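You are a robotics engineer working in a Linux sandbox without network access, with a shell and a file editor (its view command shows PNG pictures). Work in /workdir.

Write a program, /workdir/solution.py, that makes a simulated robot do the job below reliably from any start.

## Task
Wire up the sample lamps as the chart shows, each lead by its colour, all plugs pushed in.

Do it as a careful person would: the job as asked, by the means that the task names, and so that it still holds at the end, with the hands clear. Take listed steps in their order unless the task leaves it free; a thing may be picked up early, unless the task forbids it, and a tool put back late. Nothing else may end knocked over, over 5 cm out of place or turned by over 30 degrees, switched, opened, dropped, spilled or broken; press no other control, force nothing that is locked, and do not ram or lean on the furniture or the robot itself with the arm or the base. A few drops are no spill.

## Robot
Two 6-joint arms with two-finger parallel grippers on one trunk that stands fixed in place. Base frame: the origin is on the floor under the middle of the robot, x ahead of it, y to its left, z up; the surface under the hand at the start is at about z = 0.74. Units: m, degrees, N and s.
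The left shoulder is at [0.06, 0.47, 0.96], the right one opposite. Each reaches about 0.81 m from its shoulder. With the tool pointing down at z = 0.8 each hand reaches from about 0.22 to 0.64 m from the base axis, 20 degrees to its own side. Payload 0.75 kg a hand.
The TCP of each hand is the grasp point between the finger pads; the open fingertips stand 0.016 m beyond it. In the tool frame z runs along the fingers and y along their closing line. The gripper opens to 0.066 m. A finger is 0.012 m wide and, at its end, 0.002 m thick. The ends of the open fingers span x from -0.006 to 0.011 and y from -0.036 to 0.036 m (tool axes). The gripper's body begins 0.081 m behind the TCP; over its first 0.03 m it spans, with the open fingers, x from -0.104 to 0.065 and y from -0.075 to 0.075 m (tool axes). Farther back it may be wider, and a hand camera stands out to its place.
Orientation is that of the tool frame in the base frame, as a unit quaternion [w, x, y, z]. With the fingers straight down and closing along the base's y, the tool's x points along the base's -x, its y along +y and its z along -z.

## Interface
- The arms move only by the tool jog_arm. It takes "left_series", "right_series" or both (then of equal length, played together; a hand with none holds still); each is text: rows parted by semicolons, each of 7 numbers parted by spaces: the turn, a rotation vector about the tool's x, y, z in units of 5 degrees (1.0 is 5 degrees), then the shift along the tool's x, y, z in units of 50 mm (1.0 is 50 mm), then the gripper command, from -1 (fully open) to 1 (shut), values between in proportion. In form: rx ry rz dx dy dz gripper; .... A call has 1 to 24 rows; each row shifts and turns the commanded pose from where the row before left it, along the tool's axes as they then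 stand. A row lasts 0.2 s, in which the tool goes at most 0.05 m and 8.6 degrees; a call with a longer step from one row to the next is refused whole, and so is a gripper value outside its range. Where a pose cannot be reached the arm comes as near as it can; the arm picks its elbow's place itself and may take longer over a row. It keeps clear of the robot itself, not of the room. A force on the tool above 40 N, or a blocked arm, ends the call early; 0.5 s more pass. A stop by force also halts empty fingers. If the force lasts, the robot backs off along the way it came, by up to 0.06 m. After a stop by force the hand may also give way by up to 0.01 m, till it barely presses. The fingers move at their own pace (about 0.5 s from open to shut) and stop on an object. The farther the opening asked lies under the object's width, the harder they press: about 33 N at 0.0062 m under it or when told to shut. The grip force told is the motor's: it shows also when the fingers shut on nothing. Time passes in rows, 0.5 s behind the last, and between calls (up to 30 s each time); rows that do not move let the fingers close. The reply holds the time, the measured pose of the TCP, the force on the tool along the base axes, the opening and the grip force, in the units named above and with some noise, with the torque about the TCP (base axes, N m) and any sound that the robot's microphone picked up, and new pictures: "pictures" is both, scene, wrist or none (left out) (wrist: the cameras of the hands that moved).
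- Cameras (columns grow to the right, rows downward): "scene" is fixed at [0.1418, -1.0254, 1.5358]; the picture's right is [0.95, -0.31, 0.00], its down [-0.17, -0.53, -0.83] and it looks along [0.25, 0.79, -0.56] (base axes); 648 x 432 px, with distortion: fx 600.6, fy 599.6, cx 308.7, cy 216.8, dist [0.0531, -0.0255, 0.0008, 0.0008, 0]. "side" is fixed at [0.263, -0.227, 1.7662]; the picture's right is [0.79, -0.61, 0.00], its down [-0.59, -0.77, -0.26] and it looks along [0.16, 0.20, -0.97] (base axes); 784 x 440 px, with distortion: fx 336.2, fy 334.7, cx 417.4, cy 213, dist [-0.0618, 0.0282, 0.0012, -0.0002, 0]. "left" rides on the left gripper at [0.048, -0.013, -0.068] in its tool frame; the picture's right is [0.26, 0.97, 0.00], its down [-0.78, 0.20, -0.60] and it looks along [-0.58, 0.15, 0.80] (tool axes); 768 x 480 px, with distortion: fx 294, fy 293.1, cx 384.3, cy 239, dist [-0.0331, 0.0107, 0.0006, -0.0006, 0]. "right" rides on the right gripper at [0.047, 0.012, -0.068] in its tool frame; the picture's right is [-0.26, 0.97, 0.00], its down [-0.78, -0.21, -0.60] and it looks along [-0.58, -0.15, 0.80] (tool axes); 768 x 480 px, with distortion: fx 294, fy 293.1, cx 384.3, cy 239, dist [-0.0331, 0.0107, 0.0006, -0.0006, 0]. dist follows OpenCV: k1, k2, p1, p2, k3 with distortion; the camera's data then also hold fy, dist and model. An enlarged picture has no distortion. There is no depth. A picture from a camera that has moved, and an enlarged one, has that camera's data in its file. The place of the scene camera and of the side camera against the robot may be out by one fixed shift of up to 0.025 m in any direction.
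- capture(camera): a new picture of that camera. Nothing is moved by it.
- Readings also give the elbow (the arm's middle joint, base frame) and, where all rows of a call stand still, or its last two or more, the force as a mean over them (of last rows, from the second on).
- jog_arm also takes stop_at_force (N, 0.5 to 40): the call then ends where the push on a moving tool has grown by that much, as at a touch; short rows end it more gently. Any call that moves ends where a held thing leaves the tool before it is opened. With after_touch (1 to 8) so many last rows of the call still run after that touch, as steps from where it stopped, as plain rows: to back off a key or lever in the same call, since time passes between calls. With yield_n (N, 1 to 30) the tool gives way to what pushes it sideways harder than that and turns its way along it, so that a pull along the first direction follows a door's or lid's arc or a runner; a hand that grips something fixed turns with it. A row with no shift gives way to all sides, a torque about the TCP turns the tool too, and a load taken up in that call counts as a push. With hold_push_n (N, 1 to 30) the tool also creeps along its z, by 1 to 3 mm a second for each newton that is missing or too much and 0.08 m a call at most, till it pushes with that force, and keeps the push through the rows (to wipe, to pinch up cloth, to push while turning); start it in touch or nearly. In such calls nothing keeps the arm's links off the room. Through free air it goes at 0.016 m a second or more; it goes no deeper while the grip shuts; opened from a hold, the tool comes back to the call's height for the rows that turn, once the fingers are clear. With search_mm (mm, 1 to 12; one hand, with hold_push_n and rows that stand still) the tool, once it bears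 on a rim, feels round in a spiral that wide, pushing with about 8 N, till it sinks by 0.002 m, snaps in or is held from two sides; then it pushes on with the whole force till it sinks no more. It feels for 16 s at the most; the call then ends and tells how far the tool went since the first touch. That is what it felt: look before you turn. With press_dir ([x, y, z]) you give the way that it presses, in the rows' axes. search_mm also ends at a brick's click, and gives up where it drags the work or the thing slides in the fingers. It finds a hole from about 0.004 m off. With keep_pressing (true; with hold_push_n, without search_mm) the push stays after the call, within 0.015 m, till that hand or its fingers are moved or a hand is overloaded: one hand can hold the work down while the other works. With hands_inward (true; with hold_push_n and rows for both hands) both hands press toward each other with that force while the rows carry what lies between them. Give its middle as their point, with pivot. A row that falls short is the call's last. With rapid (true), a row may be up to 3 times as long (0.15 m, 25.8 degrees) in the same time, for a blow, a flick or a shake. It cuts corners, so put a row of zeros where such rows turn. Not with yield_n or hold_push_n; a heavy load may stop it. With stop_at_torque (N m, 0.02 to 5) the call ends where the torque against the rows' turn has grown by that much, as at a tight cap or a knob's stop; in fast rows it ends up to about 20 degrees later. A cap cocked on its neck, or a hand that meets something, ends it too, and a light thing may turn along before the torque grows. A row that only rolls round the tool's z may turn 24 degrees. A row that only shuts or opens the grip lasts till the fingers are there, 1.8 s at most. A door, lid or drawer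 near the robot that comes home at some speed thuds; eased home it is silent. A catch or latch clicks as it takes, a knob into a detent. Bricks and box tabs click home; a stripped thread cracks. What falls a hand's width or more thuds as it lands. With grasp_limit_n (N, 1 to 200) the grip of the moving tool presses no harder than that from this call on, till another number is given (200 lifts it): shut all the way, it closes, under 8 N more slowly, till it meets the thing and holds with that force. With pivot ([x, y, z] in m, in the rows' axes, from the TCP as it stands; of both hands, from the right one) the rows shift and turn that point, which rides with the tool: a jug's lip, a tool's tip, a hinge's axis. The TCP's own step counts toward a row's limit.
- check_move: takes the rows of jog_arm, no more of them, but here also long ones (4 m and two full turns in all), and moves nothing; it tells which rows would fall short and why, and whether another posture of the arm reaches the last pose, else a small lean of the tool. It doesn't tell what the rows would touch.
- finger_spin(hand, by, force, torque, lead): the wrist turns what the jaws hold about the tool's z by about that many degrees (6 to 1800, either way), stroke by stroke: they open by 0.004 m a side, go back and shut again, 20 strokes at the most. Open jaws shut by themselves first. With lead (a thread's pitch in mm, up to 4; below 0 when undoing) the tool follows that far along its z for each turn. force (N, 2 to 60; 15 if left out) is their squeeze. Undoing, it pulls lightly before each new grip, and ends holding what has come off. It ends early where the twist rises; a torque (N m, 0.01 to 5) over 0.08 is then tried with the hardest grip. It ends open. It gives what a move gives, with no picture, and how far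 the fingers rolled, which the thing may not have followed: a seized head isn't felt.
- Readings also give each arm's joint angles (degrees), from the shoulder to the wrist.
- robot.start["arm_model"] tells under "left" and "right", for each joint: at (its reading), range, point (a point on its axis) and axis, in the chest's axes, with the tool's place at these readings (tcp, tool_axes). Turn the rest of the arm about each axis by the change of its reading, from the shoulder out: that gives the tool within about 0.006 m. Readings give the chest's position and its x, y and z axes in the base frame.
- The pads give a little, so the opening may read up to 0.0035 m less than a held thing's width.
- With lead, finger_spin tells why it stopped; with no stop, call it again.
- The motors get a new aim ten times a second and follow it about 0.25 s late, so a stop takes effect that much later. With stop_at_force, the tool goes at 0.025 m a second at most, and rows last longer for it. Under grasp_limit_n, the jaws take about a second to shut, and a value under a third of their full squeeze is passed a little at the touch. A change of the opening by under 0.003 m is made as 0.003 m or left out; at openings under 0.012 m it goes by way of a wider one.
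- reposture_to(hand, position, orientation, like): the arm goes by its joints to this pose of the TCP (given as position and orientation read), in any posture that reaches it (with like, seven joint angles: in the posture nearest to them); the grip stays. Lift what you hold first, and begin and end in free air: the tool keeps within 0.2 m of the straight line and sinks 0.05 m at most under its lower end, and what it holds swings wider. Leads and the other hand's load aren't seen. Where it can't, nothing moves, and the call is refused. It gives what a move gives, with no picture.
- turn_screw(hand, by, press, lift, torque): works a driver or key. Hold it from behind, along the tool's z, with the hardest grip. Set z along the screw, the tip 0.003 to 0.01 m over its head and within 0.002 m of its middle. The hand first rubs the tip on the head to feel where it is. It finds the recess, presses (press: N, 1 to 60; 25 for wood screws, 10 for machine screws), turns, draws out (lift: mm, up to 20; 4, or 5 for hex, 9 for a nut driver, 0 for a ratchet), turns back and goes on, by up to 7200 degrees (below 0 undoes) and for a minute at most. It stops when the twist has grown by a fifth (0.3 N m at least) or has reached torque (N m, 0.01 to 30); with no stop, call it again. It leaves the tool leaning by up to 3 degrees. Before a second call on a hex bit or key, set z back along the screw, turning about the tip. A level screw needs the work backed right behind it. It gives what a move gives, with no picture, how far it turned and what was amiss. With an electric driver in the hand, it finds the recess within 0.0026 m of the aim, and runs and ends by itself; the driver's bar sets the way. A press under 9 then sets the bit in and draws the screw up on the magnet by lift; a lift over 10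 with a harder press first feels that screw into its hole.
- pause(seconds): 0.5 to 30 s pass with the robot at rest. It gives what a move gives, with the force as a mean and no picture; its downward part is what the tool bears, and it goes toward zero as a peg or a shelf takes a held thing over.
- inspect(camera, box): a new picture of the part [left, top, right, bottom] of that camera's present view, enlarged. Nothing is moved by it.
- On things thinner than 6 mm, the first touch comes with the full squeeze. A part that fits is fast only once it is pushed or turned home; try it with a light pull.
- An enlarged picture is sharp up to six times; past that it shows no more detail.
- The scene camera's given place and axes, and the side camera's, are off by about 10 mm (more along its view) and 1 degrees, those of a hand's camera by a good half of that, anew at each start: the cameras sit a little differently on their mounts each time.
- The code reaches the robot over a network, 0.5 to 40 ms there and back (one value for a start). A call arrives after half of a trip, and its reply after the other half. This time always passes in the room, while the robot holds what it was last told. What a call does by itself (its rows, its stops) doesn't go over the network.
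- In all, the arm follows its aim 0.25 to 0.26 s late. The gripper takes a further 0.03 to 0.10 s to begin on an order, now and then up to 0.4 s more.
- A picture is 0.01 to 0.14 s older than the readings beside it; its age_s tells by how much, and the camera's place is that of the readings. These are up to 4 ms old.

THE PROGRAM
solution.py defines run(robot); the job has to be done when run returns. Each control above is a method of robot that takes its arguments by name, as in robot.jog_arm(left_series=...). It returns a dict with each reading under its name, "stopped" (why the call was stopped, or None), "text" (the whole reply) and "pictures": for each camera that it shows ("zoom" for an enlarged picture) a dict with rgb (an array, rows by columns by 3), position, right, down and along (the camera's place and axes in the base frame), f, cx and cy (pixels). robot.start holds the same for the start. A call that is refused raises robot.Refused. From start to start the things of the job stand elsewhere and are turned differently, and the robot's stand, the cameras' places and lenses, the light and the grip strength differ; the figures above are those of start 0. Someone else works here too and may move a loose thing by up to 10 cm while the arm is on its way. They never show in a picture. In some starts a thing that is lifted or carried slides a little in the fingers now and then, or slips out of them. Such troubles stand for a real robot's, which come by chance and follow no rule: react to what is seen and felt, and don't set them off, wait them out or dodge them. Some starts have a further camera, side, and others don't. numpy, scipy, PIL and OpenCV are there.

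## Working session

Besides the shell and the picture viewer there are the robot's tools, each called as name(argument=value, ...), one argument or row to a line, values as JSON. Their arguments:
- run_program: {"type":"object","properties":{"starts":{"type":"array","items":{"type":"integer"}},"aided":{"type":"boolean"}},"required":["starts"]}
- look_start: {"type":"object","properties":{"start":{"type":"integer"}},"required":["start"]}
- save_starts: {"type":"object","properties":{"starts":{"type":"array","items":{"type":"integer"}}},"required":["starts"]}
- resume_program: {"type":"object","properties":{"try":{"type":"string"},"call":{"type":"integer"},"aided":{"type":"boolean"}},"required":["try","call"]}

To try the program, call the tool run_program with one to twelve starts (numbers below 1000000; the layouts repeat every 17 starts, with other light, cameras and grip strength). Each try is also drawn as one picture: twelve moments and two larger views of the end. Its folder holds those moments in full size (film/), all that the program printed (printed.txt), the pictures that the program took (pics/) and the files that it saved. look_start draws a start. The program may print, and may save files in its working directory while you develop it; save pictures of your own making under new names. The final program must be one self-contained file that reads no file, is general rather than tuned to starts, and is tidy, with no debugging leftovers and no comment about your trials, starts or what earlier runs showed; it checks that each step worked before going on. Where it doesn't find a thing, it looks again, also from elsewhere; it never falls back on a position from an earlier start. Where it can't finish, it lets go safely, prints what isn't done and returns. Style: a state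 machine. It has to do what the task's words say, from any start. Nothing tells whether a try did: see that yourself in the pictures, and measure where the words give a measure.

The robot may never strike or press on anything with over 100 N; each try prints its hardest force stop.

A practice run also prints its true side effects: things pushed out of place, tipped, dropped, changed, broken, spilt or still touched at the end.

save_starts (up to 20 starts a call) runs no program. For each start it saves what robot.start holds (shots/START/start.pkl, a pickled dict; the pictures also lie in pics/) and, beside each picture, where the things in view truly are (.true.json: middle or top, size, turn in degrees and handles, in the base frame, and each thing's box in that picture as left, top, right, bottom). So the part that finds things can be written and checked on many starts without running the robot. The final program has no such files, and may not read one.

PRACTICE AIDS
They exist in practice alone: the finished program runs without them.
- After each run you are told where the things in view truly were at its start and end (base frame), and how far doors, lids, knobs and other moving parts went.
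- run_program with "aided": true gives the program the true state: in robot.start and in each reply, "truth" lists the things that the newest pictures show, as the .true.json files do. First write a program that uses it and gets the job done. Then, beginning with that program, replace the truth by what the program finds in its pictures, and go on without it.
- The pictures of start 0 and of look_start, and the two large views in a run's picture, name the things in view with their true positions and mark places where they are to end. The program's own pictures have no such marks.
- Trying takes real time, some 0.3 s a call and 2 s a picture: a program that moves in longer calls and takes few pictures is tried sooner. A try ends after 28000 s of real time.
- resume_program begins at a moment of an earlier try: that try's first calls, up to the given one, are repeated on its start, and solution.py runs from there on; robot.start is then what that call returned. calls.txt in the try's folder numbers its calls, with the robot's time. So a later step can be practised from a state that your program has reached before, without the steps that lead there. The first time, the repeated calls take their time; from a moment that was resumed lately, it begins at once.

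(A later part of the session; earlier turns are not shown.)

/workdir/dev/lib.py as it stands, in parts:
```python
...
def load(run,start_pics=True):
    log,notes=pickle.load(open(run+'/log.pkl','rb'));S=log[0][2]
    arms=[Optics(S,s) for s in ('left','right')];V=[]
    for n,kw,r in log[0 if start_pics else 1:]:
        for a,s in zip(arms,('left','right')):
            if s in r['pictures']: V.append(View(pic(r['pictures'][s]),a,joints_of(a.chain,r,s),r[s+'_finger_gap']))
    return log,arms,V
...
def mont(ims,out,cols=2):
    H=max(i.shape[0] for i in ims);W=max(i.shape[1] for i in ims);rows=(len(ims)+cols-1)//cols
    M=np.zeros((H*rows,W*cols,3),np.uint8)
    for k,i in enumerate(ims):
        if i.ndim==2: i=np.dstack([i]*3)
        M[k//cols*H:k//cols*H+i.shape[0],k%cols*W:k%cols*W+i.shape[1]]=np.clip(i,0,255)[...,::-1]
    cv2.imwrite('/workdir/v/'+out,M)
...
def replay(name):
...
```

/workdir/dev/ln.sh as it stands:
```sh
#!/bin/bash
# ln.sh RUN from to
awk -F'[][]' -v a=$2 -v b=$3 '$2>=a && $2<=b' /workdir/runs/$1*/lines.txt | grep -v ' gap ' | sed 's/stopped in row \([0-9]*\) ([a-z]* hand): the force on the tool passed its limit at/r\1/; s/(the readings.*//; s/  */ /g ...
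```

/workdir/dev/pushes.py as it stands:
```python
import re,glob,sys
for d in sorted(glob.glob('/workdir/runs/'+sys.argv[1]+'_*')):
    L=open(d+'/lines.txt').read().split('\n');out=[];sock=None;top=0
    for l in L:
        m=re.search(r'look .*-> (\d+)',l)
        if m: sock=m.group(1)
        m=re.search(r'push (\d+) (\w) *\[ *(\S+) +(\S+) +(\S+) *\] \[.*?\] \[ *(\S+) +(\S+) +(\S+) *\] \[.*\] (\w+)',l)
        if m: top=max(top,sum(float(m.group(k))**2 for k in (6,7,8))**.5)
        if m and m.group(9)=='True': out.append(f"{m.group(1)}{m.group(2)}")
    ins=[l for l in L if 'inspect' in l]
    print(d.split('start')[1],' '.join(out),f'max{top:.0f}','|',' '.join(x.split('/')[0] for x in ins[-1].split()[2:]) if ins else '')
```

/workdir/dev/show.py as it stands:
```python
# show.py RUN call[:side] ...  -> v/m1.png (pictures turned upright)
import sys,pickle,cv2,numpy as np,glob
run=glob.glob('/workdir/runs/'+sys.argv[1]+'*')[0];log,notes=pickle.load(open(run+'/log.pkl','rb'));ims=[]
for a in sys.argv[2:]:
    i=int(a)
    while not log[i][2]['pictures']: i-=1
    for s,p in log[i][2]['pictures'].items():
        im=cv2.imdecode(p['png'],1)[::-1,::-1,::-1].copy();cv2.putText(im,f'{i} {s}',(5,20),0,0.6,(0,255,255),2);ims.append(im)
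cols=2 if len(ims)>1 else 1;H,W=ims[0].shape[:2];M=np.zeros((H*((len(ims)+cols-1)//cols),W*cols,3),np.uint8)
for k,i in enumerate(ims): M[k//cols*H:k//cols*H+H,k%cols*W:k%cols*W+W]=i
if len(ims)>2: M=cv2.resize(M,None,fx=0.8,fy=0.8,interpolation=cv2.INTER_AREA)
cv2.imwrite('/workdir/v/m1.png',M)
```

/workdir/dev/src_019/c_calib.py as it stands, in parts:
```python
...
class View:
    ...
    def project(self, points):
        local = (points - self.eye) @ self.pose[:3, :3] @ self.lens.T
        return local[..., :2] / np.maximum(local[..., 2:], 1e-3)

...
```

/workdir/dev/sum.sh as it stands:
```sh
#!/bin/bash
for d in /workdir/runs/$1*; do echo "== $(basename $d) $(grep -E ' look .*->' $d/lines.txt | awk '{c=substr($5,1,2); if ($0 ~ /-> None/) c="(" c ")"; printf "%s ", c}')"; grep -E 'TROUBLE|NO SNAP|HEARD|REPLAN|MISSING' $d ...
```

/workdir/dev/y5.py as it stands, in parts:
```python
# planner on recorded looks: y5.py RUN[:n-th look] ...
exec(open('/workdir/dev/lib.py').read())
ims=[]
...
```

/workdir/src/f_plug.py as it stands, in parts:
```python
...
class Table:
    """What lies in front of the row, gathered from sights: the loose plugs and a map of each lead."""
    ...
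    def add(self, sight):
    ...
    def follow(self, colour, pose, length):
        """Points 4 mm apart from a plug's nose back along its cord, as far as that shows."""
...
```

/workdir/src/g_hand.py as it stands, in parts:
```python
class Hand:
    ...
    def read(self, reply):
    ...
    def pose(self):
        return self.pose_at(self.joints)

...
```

```bash
cd /workdir; bash dev/sum.sh 031; python3 dev/pushes.py 031; for r in 155 159; do tail -n 2 runs/031_start$r/lines.txt | cut -c1-100; done
```

```text
== 031_start153 or or bl bl pu pu (ye) (ye) gr gr bl bl ye ye re re 
[237] PUSH Stopped('r4 40 N 
== 031_start155 or or (bl) re re pu pu 

== 031_start159 (or) (or) bl bl or or re re 
[119] PUSH Stopped('r4 40 N 
== 031_start161 (or) (or) bl bl or or re re pu pu ye ye gr gr bl bl bl 
[422] AIM ('the plug well in the fingers')
== 031_start166 pu (bl) pu (bl) or or bl bl (ye) (ye) gr bl bl gr gr ye ye re 
[276] AIM ('the plug well in the fingers') [440] MISSING set() [503] MISSING {'red'} [535] MISSING {'red'}
== 031_start168 or or bl bl bl bl (ye) (ye) gr gr bl bl (pu) ye ye re re pu pu (or) (or) (or) (or) (or) (or) (or) (or) 
[92] PUSH Stopped('r3 40 N  [127] HEARD pop [140] PUSH Stopped('r4 40 N  [145] AIM ('the plug well in the fingers') [176] PUSH Stopped('r4 42 N  [206] PUSH Stopped('r4 40 N  [507] APPROACH ('the plug lying still') [518] APPROACH ('the plug lying still') [529] APPROACH ('the plug lying still') [540] APPROACH ('the plug lying still') [551] APPROACH ('the plug lying still') [562] APPROACH ('the plug lying still') [573] APPROACH ('the plug lying still') [584] APPROACH ('the plug lying still')
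153 22E 18F 18E 14F 14F 18E 18F 18F 22E 18F 22E 30E 14F 18E max39 | -0.1 -1.6 -0.8 -0.9 -0.5 -0.8 -1.1 -0.7 -0.9 -0.3 0.2 0.8 1.0 0.8
155 22E 22E 22E 22E 18E 18E max31 | 
159 18E 18F 18F 22E 18F 14E max31 | 
161 22E 18F 18F 18F 18F 22E 14F 18E 22E 25E 22E 22E 14E 22E max32 | -0.5 -0.6 -0.5 -0.1 0.5 -0.2 -0.7 -1.1 -1.2 -0.2 -1.5 0.6 0.2 0.7
166 18E 22E 18E 14F 18E 22E 22E 18E 18E 18E 18E 22E 25E max33 | 0.1 -0.6 -0.6 0.0 -1.1 -0.2 -0.8 -0.0 -0.7 0.2 -0.4 0.4 0.6 0.6
168 18F 25E 18F 18F 18F 18F 18E 18E 18E 18E 18E 14F 18E 18E max39 | -0.9 -0.5 0.0 -0.0 0.0 0.3 -0.1 -0.3 -1.6 -0.5 0.4 -0.1 0.0 0.4
[201]   push 14 E [-3.3 -0.6 -1.2] [-0.3 -2.4  0.6] [-16.   -1.6   3.6] [-16.5  -1.9   7.7] False
[202]   push 18 E [ 0.5 -0.6 -1.2] [ 0.2 -2.9  0.8] [-15.1   1.1  -0.3] [-20.8  -2.    7.5] True
[217]   push 8 F [-4.8 -0.2 -0.9] [ 0.  -2.1 -0.3] [-11.7   2.7   1.6] [-24.4  17.1   7.5] False
[218]   push 14 E [-1.1 -0.  -1. ] [-0.1 -2.7 -0.9] [-15.1   1.7   1.2] [-16.8   2.5   8. ] True
```

```bash
cd /workdir && bash dev/ln.sh 031_start168 86 93 | sed 's/\] \[[^]]*\] \[/] [/'; bash dev/ln.sh 031_start168 120 145| sed 's/\] \[[^]]*\] \[/] [/'; bash dev/ln.sh 031_start168 170 177| sed 's/\] \[[^]]*\] \[/] [/'; bash dev/ln.sh 031_start153 232 238| sed 's/\] \[[^]]*\] \[/] [/'; bash dev/ln.sh 031_start159 114 120| sed 's/\] \[[^]]*\] \[/] [/'; python3 - <<'EOF'
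import pickle
log,_=pickle.load(open('/workdir/runs/031_start168/log.pkl','rb'))
for i in (92,127): print(log[i][2]['text'][:330].replace('\n',' '))
EOF
```

```text
[86] push enter F [-7.7 0.7 -1.9] [-14.3 4.5 7.3] [0. 0. 0.] False
[87] push 8 F [-6.3 0.9 -1.6] [-13. 2.3 4.4] [-20.9 3. 8.3] False
[88] push 14 F [-5.7 1.3 -1.3] [-25.7 3.8 2. ] [-28.9 2.3 5.9] False
[89] push 18 F [-4.6 1.3 -1. ] [-29.3 4.1 5.2] [-32.4 3.1 6.3] False
[90] push 22 E [-3.8 1.2 -1.2] [-31.6 2.8 6.3] [-22.9 -0.4 8.8] False
[91] push 25 E [0.8 1.8 0.7] [-32.2 4.9 3.6] [-25.9 -0.4 8.8] True
[92] TROUBLE PUSH Stopped('r3 40 N 
[120] look 10/11 left black [382.3 299. 748.9] -1 -> 0 [486.3 415.7] 0.2
[120] leads bla8/0 gre18/2 blu20/4 red20/0P pur21/3 yel24/8
[123] hover 3.9 [383.1 299.9 747. ] [-0.3 0.6] 0.81
[126] grip 0.0132 [-0.1 0.8 0.2] [39.9 39. 40.3 37.5 40.4]
[127] HEARD pop
[130] held [11.8 -0.4 1.1] [0.1 2.9 -0.7] 0.2 0.38
[133] push enter F [-7.1 0.6 -1.8] [-15.2 0.7 4.5] [0. 0. 0.] False
[134] push 8 F [-6.7 0.5 -2. ] [-18. 1. 2.5] [-21.4 -0.1 7.8] False
[135] push 14 F [-6.4 0.3 -2.2] [-24.1 0.2 1.8] [-28.6 0.2 6. ] False
[136] push 18 F [-5.9 -0.7 -1.9] [-28.6 0.8 1.7] [-32.6 0.3 6. ] False
[137] push 22 E [-5.7 -1.1 -2. ] [-34.6 1.5 2.9] [-22.3 -0.2 9.6] False
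[138] push 22 E [-5.6 -1.2 -2.1] [-33.8 1.9 2.6] [-22.3 -0.2 9.6] False
[139] push 22 E [-4.8 -0.2 -2.2] [-31.8 1.2 2.5] [-22.3 -0.2 9.6] False
[140] TROUBLE PUSH Stopped('r4 40 N 
[141] withdrawn 4.8
[145] held [1.5 0.4 2.3] [0.1 -2.5 -0.5] 0.18 0.49
[145] TROUBLE AIM NotSeen('the plug well in the fingers')
[170] push 14 F [-2.3 0.4 -0.4] [-37.5 3.2 8.4] [-29.2 0.5 5.9] False
[171] push 14 F [-2. 0.2 -0.7] [-35.9 3. 8. ] [-28.3 3.9 6.4] False
[172] push 14 F [-2. -0.4 -0.9] [-37.6 4.5 6.3] [-28.3 3.9 6.4] False
[173] push 14 F [-1.8 0.9 -1. ] [-33.6 0.4 9.6] [-28. 0.3 7.6] False
[174] push 14 F [-1.9 -0.5 -1.2] [-33.2 4.4 5.2] [-28.4 3.9 6.3] False
[175] push 14 F [-1.5 0.6 -1.6] [-31.4 0.6 8.2] [-28.1 0.3 7.6] False
[176] TROUBLE PUSH Stopped('r4 42 N 
[233] push enter F [-6.6 -0.3 -1.1] [-12.5 -4.1 3.1] [0. -0. 0.] False
[234] push 8 F [-5.1 -0.4 -0.9] [-17.8 -5.1 -0.4] [-22.8 -4.9 5.7] False
[235] push 14 F [-2.7 -0.3 -0.4] [-19.2 -1.3 1.4] [-28.9 -4.8 5.7] False
[236] push 18 F [1.2 0. 0.8] [-27. -5.8 -1. ] [-32.9 -4.8 5.7] True
[237] TROUBLE PUSH Stopped('r4 40 N 
[115] push enter F [-6.8 -0.1 -0.6] [-12. 2.3 4.7] [0. -0. 0.] False
[116] push 8 F [-5.3 -0.3 -0.8] [-13. 0.4 1.1] [-23.1 2.9 5.6] False
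[117] push 14 F [-2.1 -0.4 0.4] [-16.6 2. -0.9] [-29.1 2.9 5.7] False
[118] push 18 F [0.7 -0.6 0.8] [-30.4 2.9 2.8] [-33.2 2.9 5.7] True
[119] TROUBLE PUSH Stopped('r4 40 N 
time_s: 184.2 left_position: [0.4868, 0.3692, 0.7872] left_orientation: [0.182, 0.006, 0.983, -0.003] left_wrist_force: [2.1, -1.7, 7.0] left_ft_torque: [0.1, 0.29, 0.14] left_finger_gap: 0.0128 left_grasp_force: 33.1 left_joint angles: [15.6, 24.9, 0.0, 116.1, -15.4, 19.3, 28.5] left_elbow: [0.2341, 0.4218, 1.207] right_positio
time_s: 247.5 left_position: [0.3485, 0.2838, 0.7641] left_orientation: [0.154, -0.012, 0.988, -0.015] left_wrist_force: [7.8, -1.5, -7.0] left_ft_torque: [0.24, 0.05, 0.07] left_finger_gap: 0.0134 left_grasp_force: 33.3 left_joint angles: [38.5, 19.6, 0.0, 133.8, -40.4, 15.2, 78.0] left_elbow: [0.183, 0.3723, 1.223] right_posit
```

```bash
cd /workdir && python3 dev/show.py 031_start168 119 123 130 149; bash dev/ln.sh 031_start168 94 119 | grep -v push
```

```text
[98] look 11/12 left black [380.2 246. 746.9] -2 -> 4 [488.2 206.9] 0.0
[98] leads bla16/0 gre18/2 blu20/4 pur22/4 red22/2P yel25/9
[101] hover 2.0 [382.1 246. 746.6] [-1.2 1.5] 0.81
[104] grip 0.013 [1.3 -1. -0. ] [32.8 31.6 32.1 28.9 29.6]
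[108] held [0.4 -0.1 0.2] [-0. 0.6 -0.3] 0.47 0.47
```

View /workdir/v/m1.png

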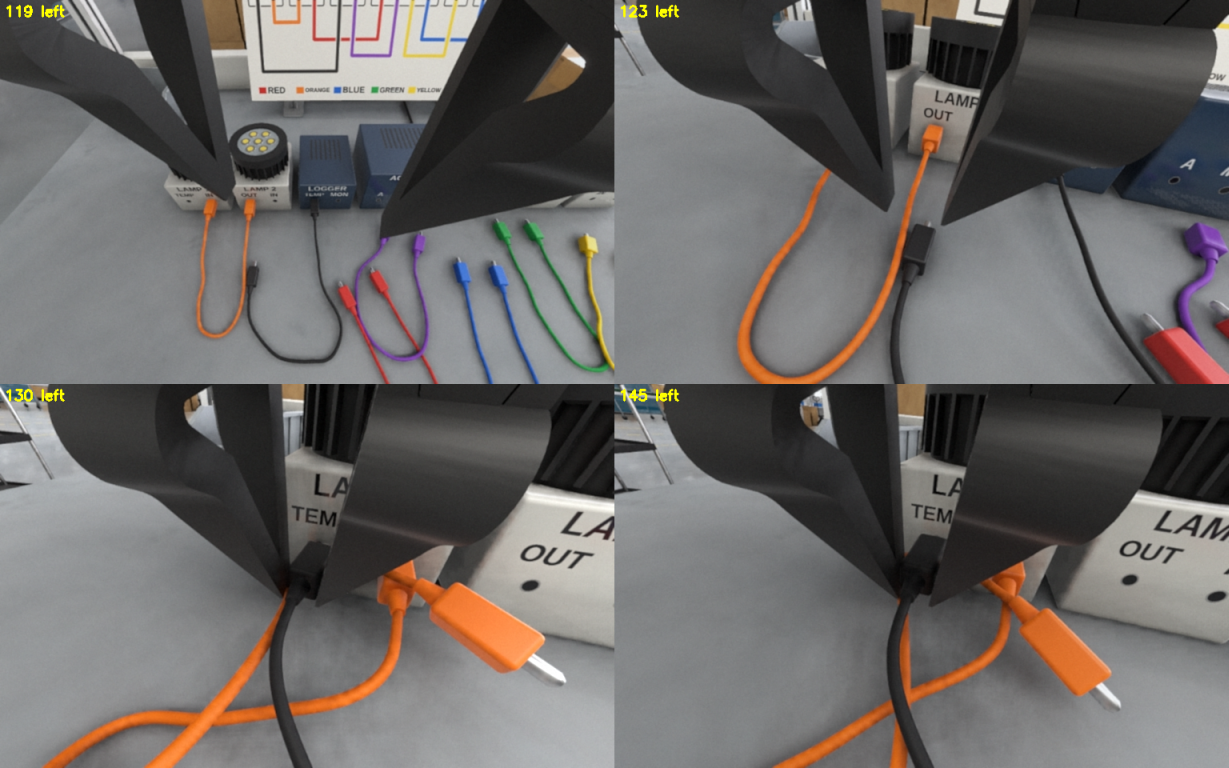

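```bash
cd /workdir && bash dev/ln.sh 031_start166 410 470 | grep -v 'push\|leads'; bash dev/ln.sh 031_start168 495 508; cat > dev/y6.py <<'EOF'
# y6.py RUN:call:x:y[:half] ... crops about a table point
exec(open('/workdir/dev/lib.py').read())
ims=[]
for a in sys.argv[1:]:
    r,c,x,y,*h=a.split(':');log,notes,row,wanted,sight,lines=replay(r);s=sight(int(c))
    P=np.array([float(x)/1000,float(y)/1000,0.747]);u=s.project(P);k=int(float((h or [60])[0])/1000*s.lens[0,0]/((P-s.eye)@s.pose[:3,2]))
    im=cv2.getRectSubPix(s.rgb,(2*k,2*k),tuple(map(float,u)))[::-1,::-1];im=cv2.resize(im,(300,300),interpolation=cv2.INTER_CUBIC)
    cv2.putText(im,r[-3:]+':'+c,(3,14),0,0.5,(255,255,0),1);ims.append(im)
mont(ims,'m1.png',min(5,len(ims)))
EOF
python3 - <<'EOF'
exec(open('/workdir/dev/lib.py').read())
for r in ('031_start155','031_start159'):
    log,notes,row,wanted,sight,lines=replay(r);I=[i for i in range(len(log)) if log[i][2]['pictures']][-2:]
    T=Table(row.face,set(wanted.values()),[])
    for i in I: T.add(sight(i))
    print(I,[(p.colour,np.int32(p.place*1000).tolist(),round(p.yaw),round(p.fit,2)) for p in T.plugs if len(T.follow(p.colour,p.level,0.12))<3])
log,notes,row,wanted,sight,lines=replay('031_start166');print([(i,list(log[i][2]['pictures'])[0][0]) for i in range(405,445) if log[i][2]['pictures']])
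EOF
```

```text
[420] look 0/2
[424] look 0/2
[428] look 0/2
[432] look 0/2
[436] look 0/2
[440] look 0/2
[440] MISSING set()
[440] look 0/2
[450] inspect -0.0/1.0 -0.7/1.0 -0.7/1.0 0.0/0.0 -0.8/0.8 -0.1/1.0 0.0/0.0 0.0/1.0 -0.4/1.0 0.1/1.0 -0.2/1.0 0.2/0.9 0.4
[452] look 0/2
[456] look 1/2 right red [515.4 -14.8 747.1] 29 -> 6 [552.4 -51.9] 0.4
[460] hover 1.1 [516.4 -14.6 746.9] [-0.6 0.4] 1.0
[463] grip 0.0128 [0.6 -0.1 0.1] [40.9 42.1 40.1 42.5 38.6]
[467] held [-0.1 -0.2 0. ] [0.1 -0. 0. ] 0.82 0.82
[498] inspect -0.4/1.0 -0.4/1.0 0.0/0.0 0.3/1.0 0.2/0.7 0.6/1.0 0.1/1.0 -0.2/1.0 -1.4/1.0 -0.1/1.0 0.2/1.0 0.1/1.0 -0.4/
[500] look 1/1 left orange [462.7 349.7 747.2] -78 -> None [410.9 290.7] 1.2
[500] leads ora8/0
[503] hover 21.1 [461.4 345.9 751. ] [-21. -48.8] 1.0
[505] hover 19.9 [464.4 348.4 749.2] [-5.6 27.7] 0.88
[507] hover 20.0 [461.2 346.5 751.3] [-21.1 -48.4] 0.99
[507] TROUBLE APPROACH NotSeen('the plug lying still')
[207, 209] [('black', [440, -238, 749], 119, np.float64(0.71))]
[224, 225] [('purple', [459, -88, 746], 27, np.float64(0.98))]
[(407, 'r'), (418, 'l'), (420, 'r'), (422, 'l'), (424, 'r'), (426, 'l'), (428, 'r'), (430, 'l'), (432, 'r'), (434, 'l'), (436, 'r'), (438, 'l'), (440, 'r'), (442, 'l'), (444, 'l')]
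```

```bash
cd /workdir && wc -l src/*.py && cat src/a_base.py src/f_plug.py
```

```text
  123 src/a_base.py
  186 src/c_calib.py
  166 src/d_row.py
   49 src/e_chart.py
  296 src/f_plug.py
  149 src/g_hand.py
  142 src/h_plan.py
  306 src/i_states.py
 1417 total
from collections import Counter
from contextlib import suppress
from dataclasses import dataclass, replace
from enum import Enum, auto
from itertools import combinations, product

import cv2
import numpy as np
from scipy.optimize import least_squares
from scipy.sparse import coo_matrix
from scipy.sparse.csgraph import connected_components
from scipy.spatial.transform import Rotation

inv = np.linalg.inv
norm = np.linalg.norm

TABLE_Z = 0.74
SOCKET_HEIGHT = 0.03
HUES = {'red': (-25, 13, 0.08), 'orange': (13, 39, 0.08), 'yellow': (39, 80, 0.08),
        'green': (80, 180, 0.06), 'blue': (180, 245, 0.3), 'purple': (245, 320, 0.08)}
LYING_SPREAD = (6, 6, 0.7, 3, 2, 15)
ROLLED_SPREAD = (6, 6, 1.5, 10, 6, 15)
PROPPED_SPREAD = (6, 6, 5, 8, 10, 15)
HELD_SPREAD = (0.7, 0.5, 0.7, 1, 1.5, 1)
SLID_SPREAD = (3, 0.5, 3, 1, 6, 1)
SEATED_SPREAD = (1.5, 1, 1, 8, 2, 2)
JOINTS = [0, 1, 3, 4, 5, 6]
FINGERTIP = (0.0035, 0.0, 0.016)
FINGER = np.array([[-1.3, 0, 16], [8.5, 0, 16], [8.5, 1.3, 16], [-1.3, 1.3, 16],
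                   [-32, 2, -80], [16, 3, -56], [12, 70, -56], [-32, 130, -60]]) / 1000
FINGER_EDGES = np.array([[[-4.45, 0.72, 6], [-1.3, 0, 16]], [[-1.3, 0, 16], [8.5, 0, 16]],
                         [[8.5, 1.3, 16], [8.7, 8.4, 8]]]) / 1000


class NotSeen(Exception):
    """Something that is needed does not show in the pictures."""


class Stopped(Exception):
    """A move did not reach its end."""


def turn(vector):
    """Rotation matrix of a rotation vector."""
    return cv2.Rodrigues(np.asarray(vector, float))[0]


def turn_vector(matrix):
    return Rotation.from_matrix(matrix).as_rotvec()


def frame(place=(0, 0, 0), axes=None):
    pose = np.eye(4)
    pose[:3, 3] = place
    if axes is not None:
        pose[:3, :3] = axes
    return pose


def twist(step):
    return frame(step[:3], turn(step[3:]))


def carry(pose, points):
    return np.asarray(points) @ pose[:3, :3].T + pose[:3, 3]


def heading(place, yaw=0.0, roll=0.0):
    """Frame whose x points level at that yaw and which is rolled about it (degrees)."""
    return frame(place, turn([0, 0, np.radians(yaw)]) @ turn([np.radians(roll), 0, 0]))


def tool_pose(place, yaw=0.0, pitch=0.0, roll=0.0):
    """Fingers down, then tipped forward by pitch (degrees)."""
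    down = turn([0, -np.radians(pitch), 0]) @ np.diag([-1.0, 1.0, -1.0])
    return heading(place, yaw, roll) @ frame(axes=down)


def pose_gap(goal, pose):
    """Shift and turn from pose to goal, in base axes."""
    return np.r_[goal[:3, 3] - pose[:3, 3], turn_vector(goal[:3, :3] @ pose[:3, :3].T)]


def camera_pose(picture):
    axes = np.array([picture['right'], picture['down'], picture['along']]).T
    return frame(picture['position'], Rotation.from_matrix(axes).as_matrix())


class Chain:
    """Kinematics of one arm, from its joints to the TCP."""

    def __init__(self, start, side):
        model, chest = start['arm_model'][side], np.round(start['chest position'], 3)
        self.rest = np.radians(model['at'])[JOINTS]
        self.limits = np.radians(model['range'])[JOINTS]
        self.points = np.array(model['point'])[JOINTS] + chest
        self.axes = np.array(model['axis'])[JOINTS]
        self.axes /= norm(self.axes, axis=1)[:, None]
        axes = Rotation.from_matrix(np.array(model['tool_axes']).T).as_matrix()
        self.tool = frame(model['tcp'] + chest, axes)

    def pose_and_jacobian(self, joints):
        pose, points, axes = np.eye(4), [], []
        for point, axis, angle in zip(self.points, self.axes, joints - self.rest):
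            points.append(carry(pose, point))
            axes.append(pose[:3, :3] @ axis)
            rotation = turn(axis * angle)
            pose = pose @ frame(point - rotation @ point, rotation)
        pose = pose @ self.tool
        return pose, np.hstack([np.cross(axes, pose[:3, 3] - np.array(points)), axes]).T

    def pose(self, joints):
        return self.pose_and_jacobian(joints)[0]

    def solve(self, goal, joints):
        for _ in range(40):
            pose, jacobian = self.pose_and_jacobian(joints)
            gap = pose_gap(goal, pose)
            if np.abs(gap).max() < 1e-6:
                break
            step = np.linalg.solve(jacobian.T @ jacobian + 1e-6 * np.eye(6), jacobian.T @ gap)
            joints = joints + step * min(1, 0.3 / np.abs(step).max())
        return joints


def ring_at(x, radius):
    angles = np.linspace(0, 2 * np.pi, 20, endpoint=False)
    return np.c_[np.full(20, x), radius * np.cos(angles), radius * np.sin(angles)]


def rounded_box(half, radius):
    bulges = np.array(list(product(range(3), repeat=3))[1:], float)
    corner = half - radius + radius * bulges / norm(bulges, axis=1)[:, None]
    return np.vstack([corner * signs for signs in product((1, -1), repeat=3)])


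BODY = rounded_box(np.array([0.014, 0.007, 0.007]), 0.0015)
BOOT = np.vstack([ring_at(-0.014, 0.0042), ring_at(-0.025, 0.0029)])
CORD = np.vstack([ring_at(-0.025, 0.0026), ring_at(-0.038, 0.003)])


class Sight(View):
    """A view of the table in front of the row, sorted into the leads' colours."""

    def __init__(self, picture, optics, joints, opening, white):
        super().__init__(picture, optics, joints, opening)
        self.image = blur(np.float32(self.rgb / white), 0.7)
        self.clear = np.pad(self.free(0.001)[4:-4, 4:-4], 4)
        value, span = self.image.max(2), round(0.04 * self.lens[0, 0] / (self.eye[2] - TABLE_Z))
        light = cv2.morphologyEx(value, cv2.MORPH_CLOSE, np.ones((span, span)))
        self.shares = colour_shares(self.image, np.clip(light, 0.6, 1.05))
        self.tints = {**self.shares, 'black': -np.log(value + 0.05) - 2 * np.ptp(self.image, axis=2) / (value + 0.05)}

    def shows(self, points):
        """Which of these points are in the picture and clear of the fingers."""
        return sample(self.clear, self.project(points)[None])[0] > 0

    def others(self, colour):
        """How much each pixel is of any lead colour but this one."""
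        return np.max([share for name, share in self.shares.items() if name != colour], 0)

    def silhouette(self, pose, parts=(BODY, BOOT), project=None, shape=None):
        mask = np.zeros(shape or self.clear.shape, np.uint8)
        for part in parts:
            corners = (project or self.project)(carry(pose, part))
            cv2.fillConvexPoly(mask, cv2.convexHull(np.int32(corners * 16)), 1, shift=4)
        return mask

    def outline(self, pose):
        """Points on the plug (its own frame) that form its outline here, and the outline's normals."""
        parts = BODY, BOOT, CORD
        corners = [np.float32(self.project(carry(pose, part))) for part in parts]
        orders = [cv2.convexHull(pixels, returnPoints=False).ravel() for pixels in corners]
        hulls = [pixels[order] for pixels, order in zip(corners, orders)]
        scale = self.lens[0, 0] / norm(pose[:3, 3] - self.eye)
        points, normals = [], []
        for k in (0, 1):
            loop = np.r_[orders[k], orders[k][0]]
            sides = np.diff(corners[k][loop], axis=0)
            way = np.r_[0, np.cumsum(norm(sides, axis=1))]
            stations = np.interp(np.arange(0, way[-1], 0.001 * scale), way, np.arange(len(loop)))
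            side, part = stations.astype(int), stations[:, None] % 1
            along = parts[k][loop[side]] * (1 - part) + parts[k][loop[side + 1]] * part
            others = hulls[:k] + hulls[k + 1:]
            shown = [all(cv2.pointPolygonTest(hull, tuple(pixel), True) < -0.0006 * scale for hull in others)
                     for pixel in self.project(carry(pose, along))]
            points.append(along[shown])
            normals.append((sides[side][:, ::-1] * [1, -1] / norm(sides[side], axis=1)[:, None])[shown])
        return np.vstack(points), np.vstack(normals), scale

    def edges(self, pose, colour, reach):
        """The unhidden outline points, their normals, and where along these the colour ends (metres)."""
        points, normals, scale = self.outline(pose)
        steps = np.arange(0, max(2.5, reach * scale) + 2, 0.5)
        steps = np.r_[-steps[:0:-1], steps]
        lines = self.project(carry(pose, points))[:, None] + steps[:, None] * normals[:, None]
        tint, tone = sample(self.tints[colour], lines), sample(self.image, lines)
        edge = norm(tone[:, 6:-2] - tone[:, 2:-6], axis=2) * np.clip(tint[:, :-8] - tint[:, 8:], 0, 1)
        strength, steps = edge.max(1), steps[4:-4]
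        top = np.maximum(edge - 0.6 * strength[:, None], 0) * (np.abs(steps - steps[edge.argmax(1), None]) < 2.5)
        ends = np.where(strength > 0.03, top @ steps / (top.sum(1) + 1e-9) / scale, np.inf)
        shown = self.shows(carry(pose, points))
        return points[shown], normals[shown] / scale, ends[shown], (0.0004 if colour == 'black' else 0.0002) + 0.3 / scale


class Plug:
    """A plug's pose (x toward its pin), fitted to its outline in one or more sights."""

    def __init__(self, colour, sights, guess, spread, reach=0.004):
        self.colour, change = colour, np.zeros(6)
        prior = np.r_[np.array(spread[:3]) / 1000, np.radians(spread[3:])] ** -2.0
        for reach in np.geomspace(reach, 0.0007, 6):
            found = [sight.edges(guess @ twist(change), colour, reach) for sight in sights]
            ends = np.concatenate([edges[2] for edges in found])
            noise = np.concatenate([np.full(len(edges[2]), edges[3]) for edges in found])
            seen = np.isfinite(ends)

            def across(trial):
                pose = guess @ twist(trial)
                return np.concatenate([(sight.project(carry(pose, points)) * normals).sum(1)
                                       for sight, (points, normals, *_) in zip(sights, found)])

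            target = across(change) + np.where(seen, ends, 0)
            for _ in range(3):
                miss = across(change) - target
                jacobian = np.array([(across(change + 1e-5 * step) - target - miss) / 1e-5 for step in np.eye(6)])
                weight = seen / (1 + (miss / (0.25 * reach + noise / 2)) ** 2) / (2 * noise) ** 2
                change = change - np.linalg.solve(jacobian * weight @ jacobian.T + np.diag(prior),
                                                  jacobian @ (weight * miss) + prior * change)
        self.pose, self.change = guess @ twist(change), change
        self.distance = norm(self.place - sights[0].eye)
        inside = np.concatenate([sample(sight.others(colour), sight.project(carry(self.pose, points * 0.85))[None])[0]
                                 if len(points) else [] for sight, (points, *_) in zip(sights, found)])
        agrees = seen & (np.abs(miss) < 1.5 * noise)
        self.fit = agrees.sum() / max(np.sum(agrees | (inside < 0.5)), 45)
        DBG['edges']=found #DEV

    @property
    def place(self):
        return self.pose[:3, 3]

    @property
    def yaw(self):
        return np.degrees(np.arctan2(self.pose[1, 0], self.pose[0, 0]))

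    @property
    def level(self):
        """The pose to grip the plug in: with no slight tilt, and only with the roll that the pads cannot take out."""
        rise = np.arcsin(self.pose[2, 0])
        roll = (np.degrees(np.arctan2(self.pose[2, 1], self.pose[2, 2])) + 45) % 90 - 45
        tilted = heading(self.place, self.yaw) @ twist([0, 0, 0, 0, -rise * (abs(rise) > 0.1), 0])
        return tilted @ heading([0, 0, 0], 0, roll - np.clip(roll, -25, 25))


def best_plug(colour, sight, guesses, spread):
    return max((Plug(colour, [sight], guess, spread) for guess in guesses), key=lambda plug: plug.fit)


def between_pads(pose):
    """A plug's pose in the hand's frame, squared up by the pads."""
    along = pose[:3, 0] * [1, 0, 1] / norm(pose[::2, 0])
    across = np.array([0, np.sign(pose[1, 1]), 0])
    return frame(pose[:3, 3] * [1, 0, 1], np.c_[along, across, np.cross(along, across)])


def table_sheet(face, cell=0.001):
    """The stretch of table in front of the row, at the height of a lying plug's middle."""
    pose = face @ frame([0, 0.007 - SOCKET_HEIGHT, -0.003 - 0.18], turn([np.pi / 2, 0, 0]))
    return Sheet(pose, 1.3, 0.36, cell)


def table_white(views, face):
    """The table's colour in these views of one camera."""
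    sheet = table_sheet(face, 0.005)
    places = sheet.places()
    near = (places[..., 0] > face[0, 3] - 0.2) & (np.abs(places[..., 1]) < 0.4)
    return np.median(np.vstack([view.on_sheet(sheet, view.rgb)[near & (view.detail(sheet) > 300)] for view in views]), 0)


def best_match(sight, sheet, mask, spot):
    """Score, pose and silhouette of the lying plug that best explains a colour mask near a cell."""
    def to_window(points):
        drop = (sheet.pose[2, 3] - sight.eye[2]) / (points[:, 2:] - sight.eye[2])
        return sheet.cells(sight.eye + (points - sight.eye) * drop) - spot + 45

    window, best = cv2.getRectSubPix(mask, (115, 115), tuple(map(float, spot))), (-np.inf,)
    for yaw in range(0, 360, 10):
        plug = sight.silhouette(heading(sheet.place(spot), yaw), (BODY, BOOT, CORD), to_window, (91, 91))
        halo = cv2.dilate(plug, np.ones((7, 7))) - plug
        score = cv2.matchTemplate(window, np.float32((plug - 0.6 * halo) / plug.sum()), cv2.TM_CCORR)
        _, top, _, corner = cv2.minMaxLoc(score)
        best = max(best, (top, yaw, corner))
    return best[0], heading(sheet.place(spot + best[2] - 12), best[1])


def fit_lying(colour, sight, guesses):
    """The plug that fits best near one of these poses: flat on the table, unless its cord clearly holds it askew."""
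    flat = best_plug(colour, sight, guesses, LYING_SPREAD)
    if flat.fit > 0.9:
        return flat
    rolls = [heading([0, 0, 0.002 * abs(side)], 0, 30 * side) for side in (0, 1, -1)]
    askew = best_plug(colour, sight, [guess @ roll for guess in guesses for roll in rolls], ROLLED_SPREAD)
    return askew if askew.fit > max(flat.fit + 0.1, 0.7) else flat


def find_lying(sight, face, colours, seated):
    """The plugs of these colours that lie on the table in a sight; seated plugs' poses are left out."""
    sheet, plugs = table_sheet(face), []
    clear = sight.clear.copy()
    for pose in seated:
        clear &= 1 - sight.silhouette(pose @ np.diag([1.1, 1.15, 1.15, 1]))
    for colour in colours:
        mask = sight.on_sheet(sheet, sight.shares[colour] * clear)
        bridged = cv2.morphologyEx(mask, cv2.MORPH_CLOSE, np.uint8(radii(5, 1) < 5.3))
        mask = np.maximum(mask, bridged * (sight.on_sheet(sheet, sight.others(colour)) + mask > 0.4))
        cores = cv2.distanceTransform(np.pad(np.uint8(mask > 0.5)[1:-1, 1:-1], 1), cv2.DIST_L2, 3)
        cores[cv2.dilate(cores, np.ones((31, 31))) > 20] = 0
        for _ in range(10):
            bulk = blur(np.minimum(cores, 7) ** 2, 4)
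            if cores.max() < 4.5:
                break
            spot = np.array(cv2.minMaxLoc(bulk * (cores >= 4.5))[3])
            score, pose = best_match(sight, sheet, mask, spot)
            cv2.circle(cores, tuple(map(int, spot)), 8, 0, -1)
            if score > 0.58 and sight.shows(carry(pose, [[-0.028, 0, 0], [0, 0, 0], [0.014, 0, 0]])).all():
                plug = fit_lying(colour, sight, (pose, pose @ heading([0, 0, 0], 180)))
                plug.score=score #DEV
                if plug.fit > 0.62 and all(norm(plug.place - other.place) > 0.011 for other in plugs):
                    plugs.append(plug)
                    cores *= 1 - sight.on_sheet(sheet, sight.silhouette(plug.pose))
    return plugs


def refit_lying(sight, face, plug, seated):
    """A plug's pose from a close sight, also if it has been moved or rests on a cord."""
    near = sorted(find_lying(sight, face, [plug.colour], seated), key=lambda other: norm(other.place - plug.place))
    best = fit_lying(plug.colour, sight, [heading([*plug.place[:2], table_sheet(face).pose[2, 3]], plug.yaw)])
    if near and (best.fit < 0.5 or norm(near[0].place - plug.place) < 0.015):
        best = near[0]
    propped = Plug(plug.colour, [sight], best.pose, PROPPED_SPREAD)
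    if propped.change[2] > 0.002 and propped.fit > best.fit + 0.1:
        best = propped
    if best.fit < 0.5:
        raise NotSeen('the plug where it lay')
    return best


def refit_held(sight, colour, held):
    """A held plug's pose in the fingertips' frame: about as before, unless the sight shows that it has slid."""
    tip = sight.tcp @ frame(FINGERTIP)
    if colour != 'black':
        sight.clear = sight.free(0.001, [np.sign(sight.optics.mount[1, 3])])
    plug = Plug(colour, [sight], tip @ held, HELD_SPREAD, reach=0.002)
    first=plug #DEV
    if plug.fit < 0.6:
        slides = product((-0.007, 0, 0.007), (0.004, 0, -0.005), (-0.3, 0, 0.3))
        slid = best_plug(colour, sight, [plug.pose @ twist([x, 0, z, 0, tilt, 0]) for x, z, tilt in slides], SLID_SPREAD)
        pixels = norm(sight.project(carry(slid.pose, BODY)) - sight.project(carry(plug.pose, BODY)), axis=1).mean()
        if pixels > 4 and slid.fit > plug.fit + 0.15:
            plug = slid
    d=inv(tip@held)@plug.pose;say('  held',d[:3,3]*1000,np.degrees(turn_vector(d[:3,:3])),round(first.fit,2),round(plug.fit,2),level=2) #DEV
    NOTES.append(('held',None,len(REC.log)-1,colour,tip@held,plug.pose)) #DEV
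    return between_pads(inv(tip) @ plug.pose)


def shows_seated(sights, colour, home):
    """Whether one of the sights shows a plug of that colour at this pose."""
    plug = max((Plug(colour, [sight], home, SEATED_SPREAD, reach=0.002) for sight in sights), key=lambda plug: plug.fit)
    DBG['plug']=plug #DEV
    return plug.fit > 0.37 and plug.change[0] > -0.003


class Table:
    """What lies in front of the row, gathered from sights: the loose plugs and a map of each lead."""

    def __init__(self, face, colours, seated):
        self.face, self.colours, self.seated = face, colours, seated
        self.sheet, self.detail, self.maps, self.plugs = table_sheet(face), 0, {}, []

    def add(self, sight):
        detail = sight.detail(self.sheet)
        for colour, share in sight.shares.items():
            drawn = sight.on_sheet(self.sheet, np.float32(share))
            self.maps[colour] = np.where(detail > self.detail, drawn, self.maps.get(colour, 0 * drawn))
        self.detail = np.maximum(detail, self.detail)
        for plug in find_lying(sight, self.face, self.colours, self.seated):
            same = [other for other in self.plugs if norm(other.place - plug.place) < 0.012]
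            if all(plug.distance < other.distance for other in same):
                self.plugs = [other for other in self.plugs if other not in same] + [plug]

    def share(self, colour, points):
        return sample(self.maps[colour], self.sheet.cells(points).reshape(1, -1, 2)).reshape(points.shape[:-1])

    def follow(self, colour, pose, length):
        """Points 4 mm apart from a plug's nose back along its cord, as far as that shows."""
        points, angle = [carry(pose, [0.014, 0, 0])], np.arctan2(-pose[1, 0], -pose[0, 0])
        while len(points) < length / 0.004:
            turns = np.linspace(-0.5, 0.5, 15) * (len(points) > 7)
            ways = np.c_[np.cos(angle + turns), np.sin(angle + turns), 0 * turns]
            rays = points[-1] + np.arange(0.004, 0.025, 0.002)[:, None, None] * ways
            score = self.share(colour, rays).mean(0) - 0.1 * np.abs(turns)
            if score.max() < 0.1:
                break
            points.append(rays[0, score.argmax()])
            angle += turns[score.argmax()]
        return np.array(points)

    def lying_on(self, plug):
        """The colours of the loose leads that lie on a plug or on the first stretch of its cord."""
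        points = self.follow(plug.colour, plug.level, 0.12)
        points = np.linspace(points[:-1], points[1:], 3, endpoint=False)
        hidden = self.share(plug.colour, points) < 0.3
        loose = {other.colour for other in self.plugs} - {plug.colour}
        return {colour for colour in loose if np.sum(hidden & (self.share(colour, points) > 0.5)) > 1}

    def clutter(self, pose, own):
        """How much lies where a plug of a colour, the start of its cord and the fingers would come down."""
        points = carry(pose, list(product(np.arange(-0.04, 0.025, 0.002), np.arange(-0.02, 0.021, 0.002), [0])))
        return sum(self.share(colour, points).mean() * (0.3 if colour == own else 1) for colour in self.maps)
```

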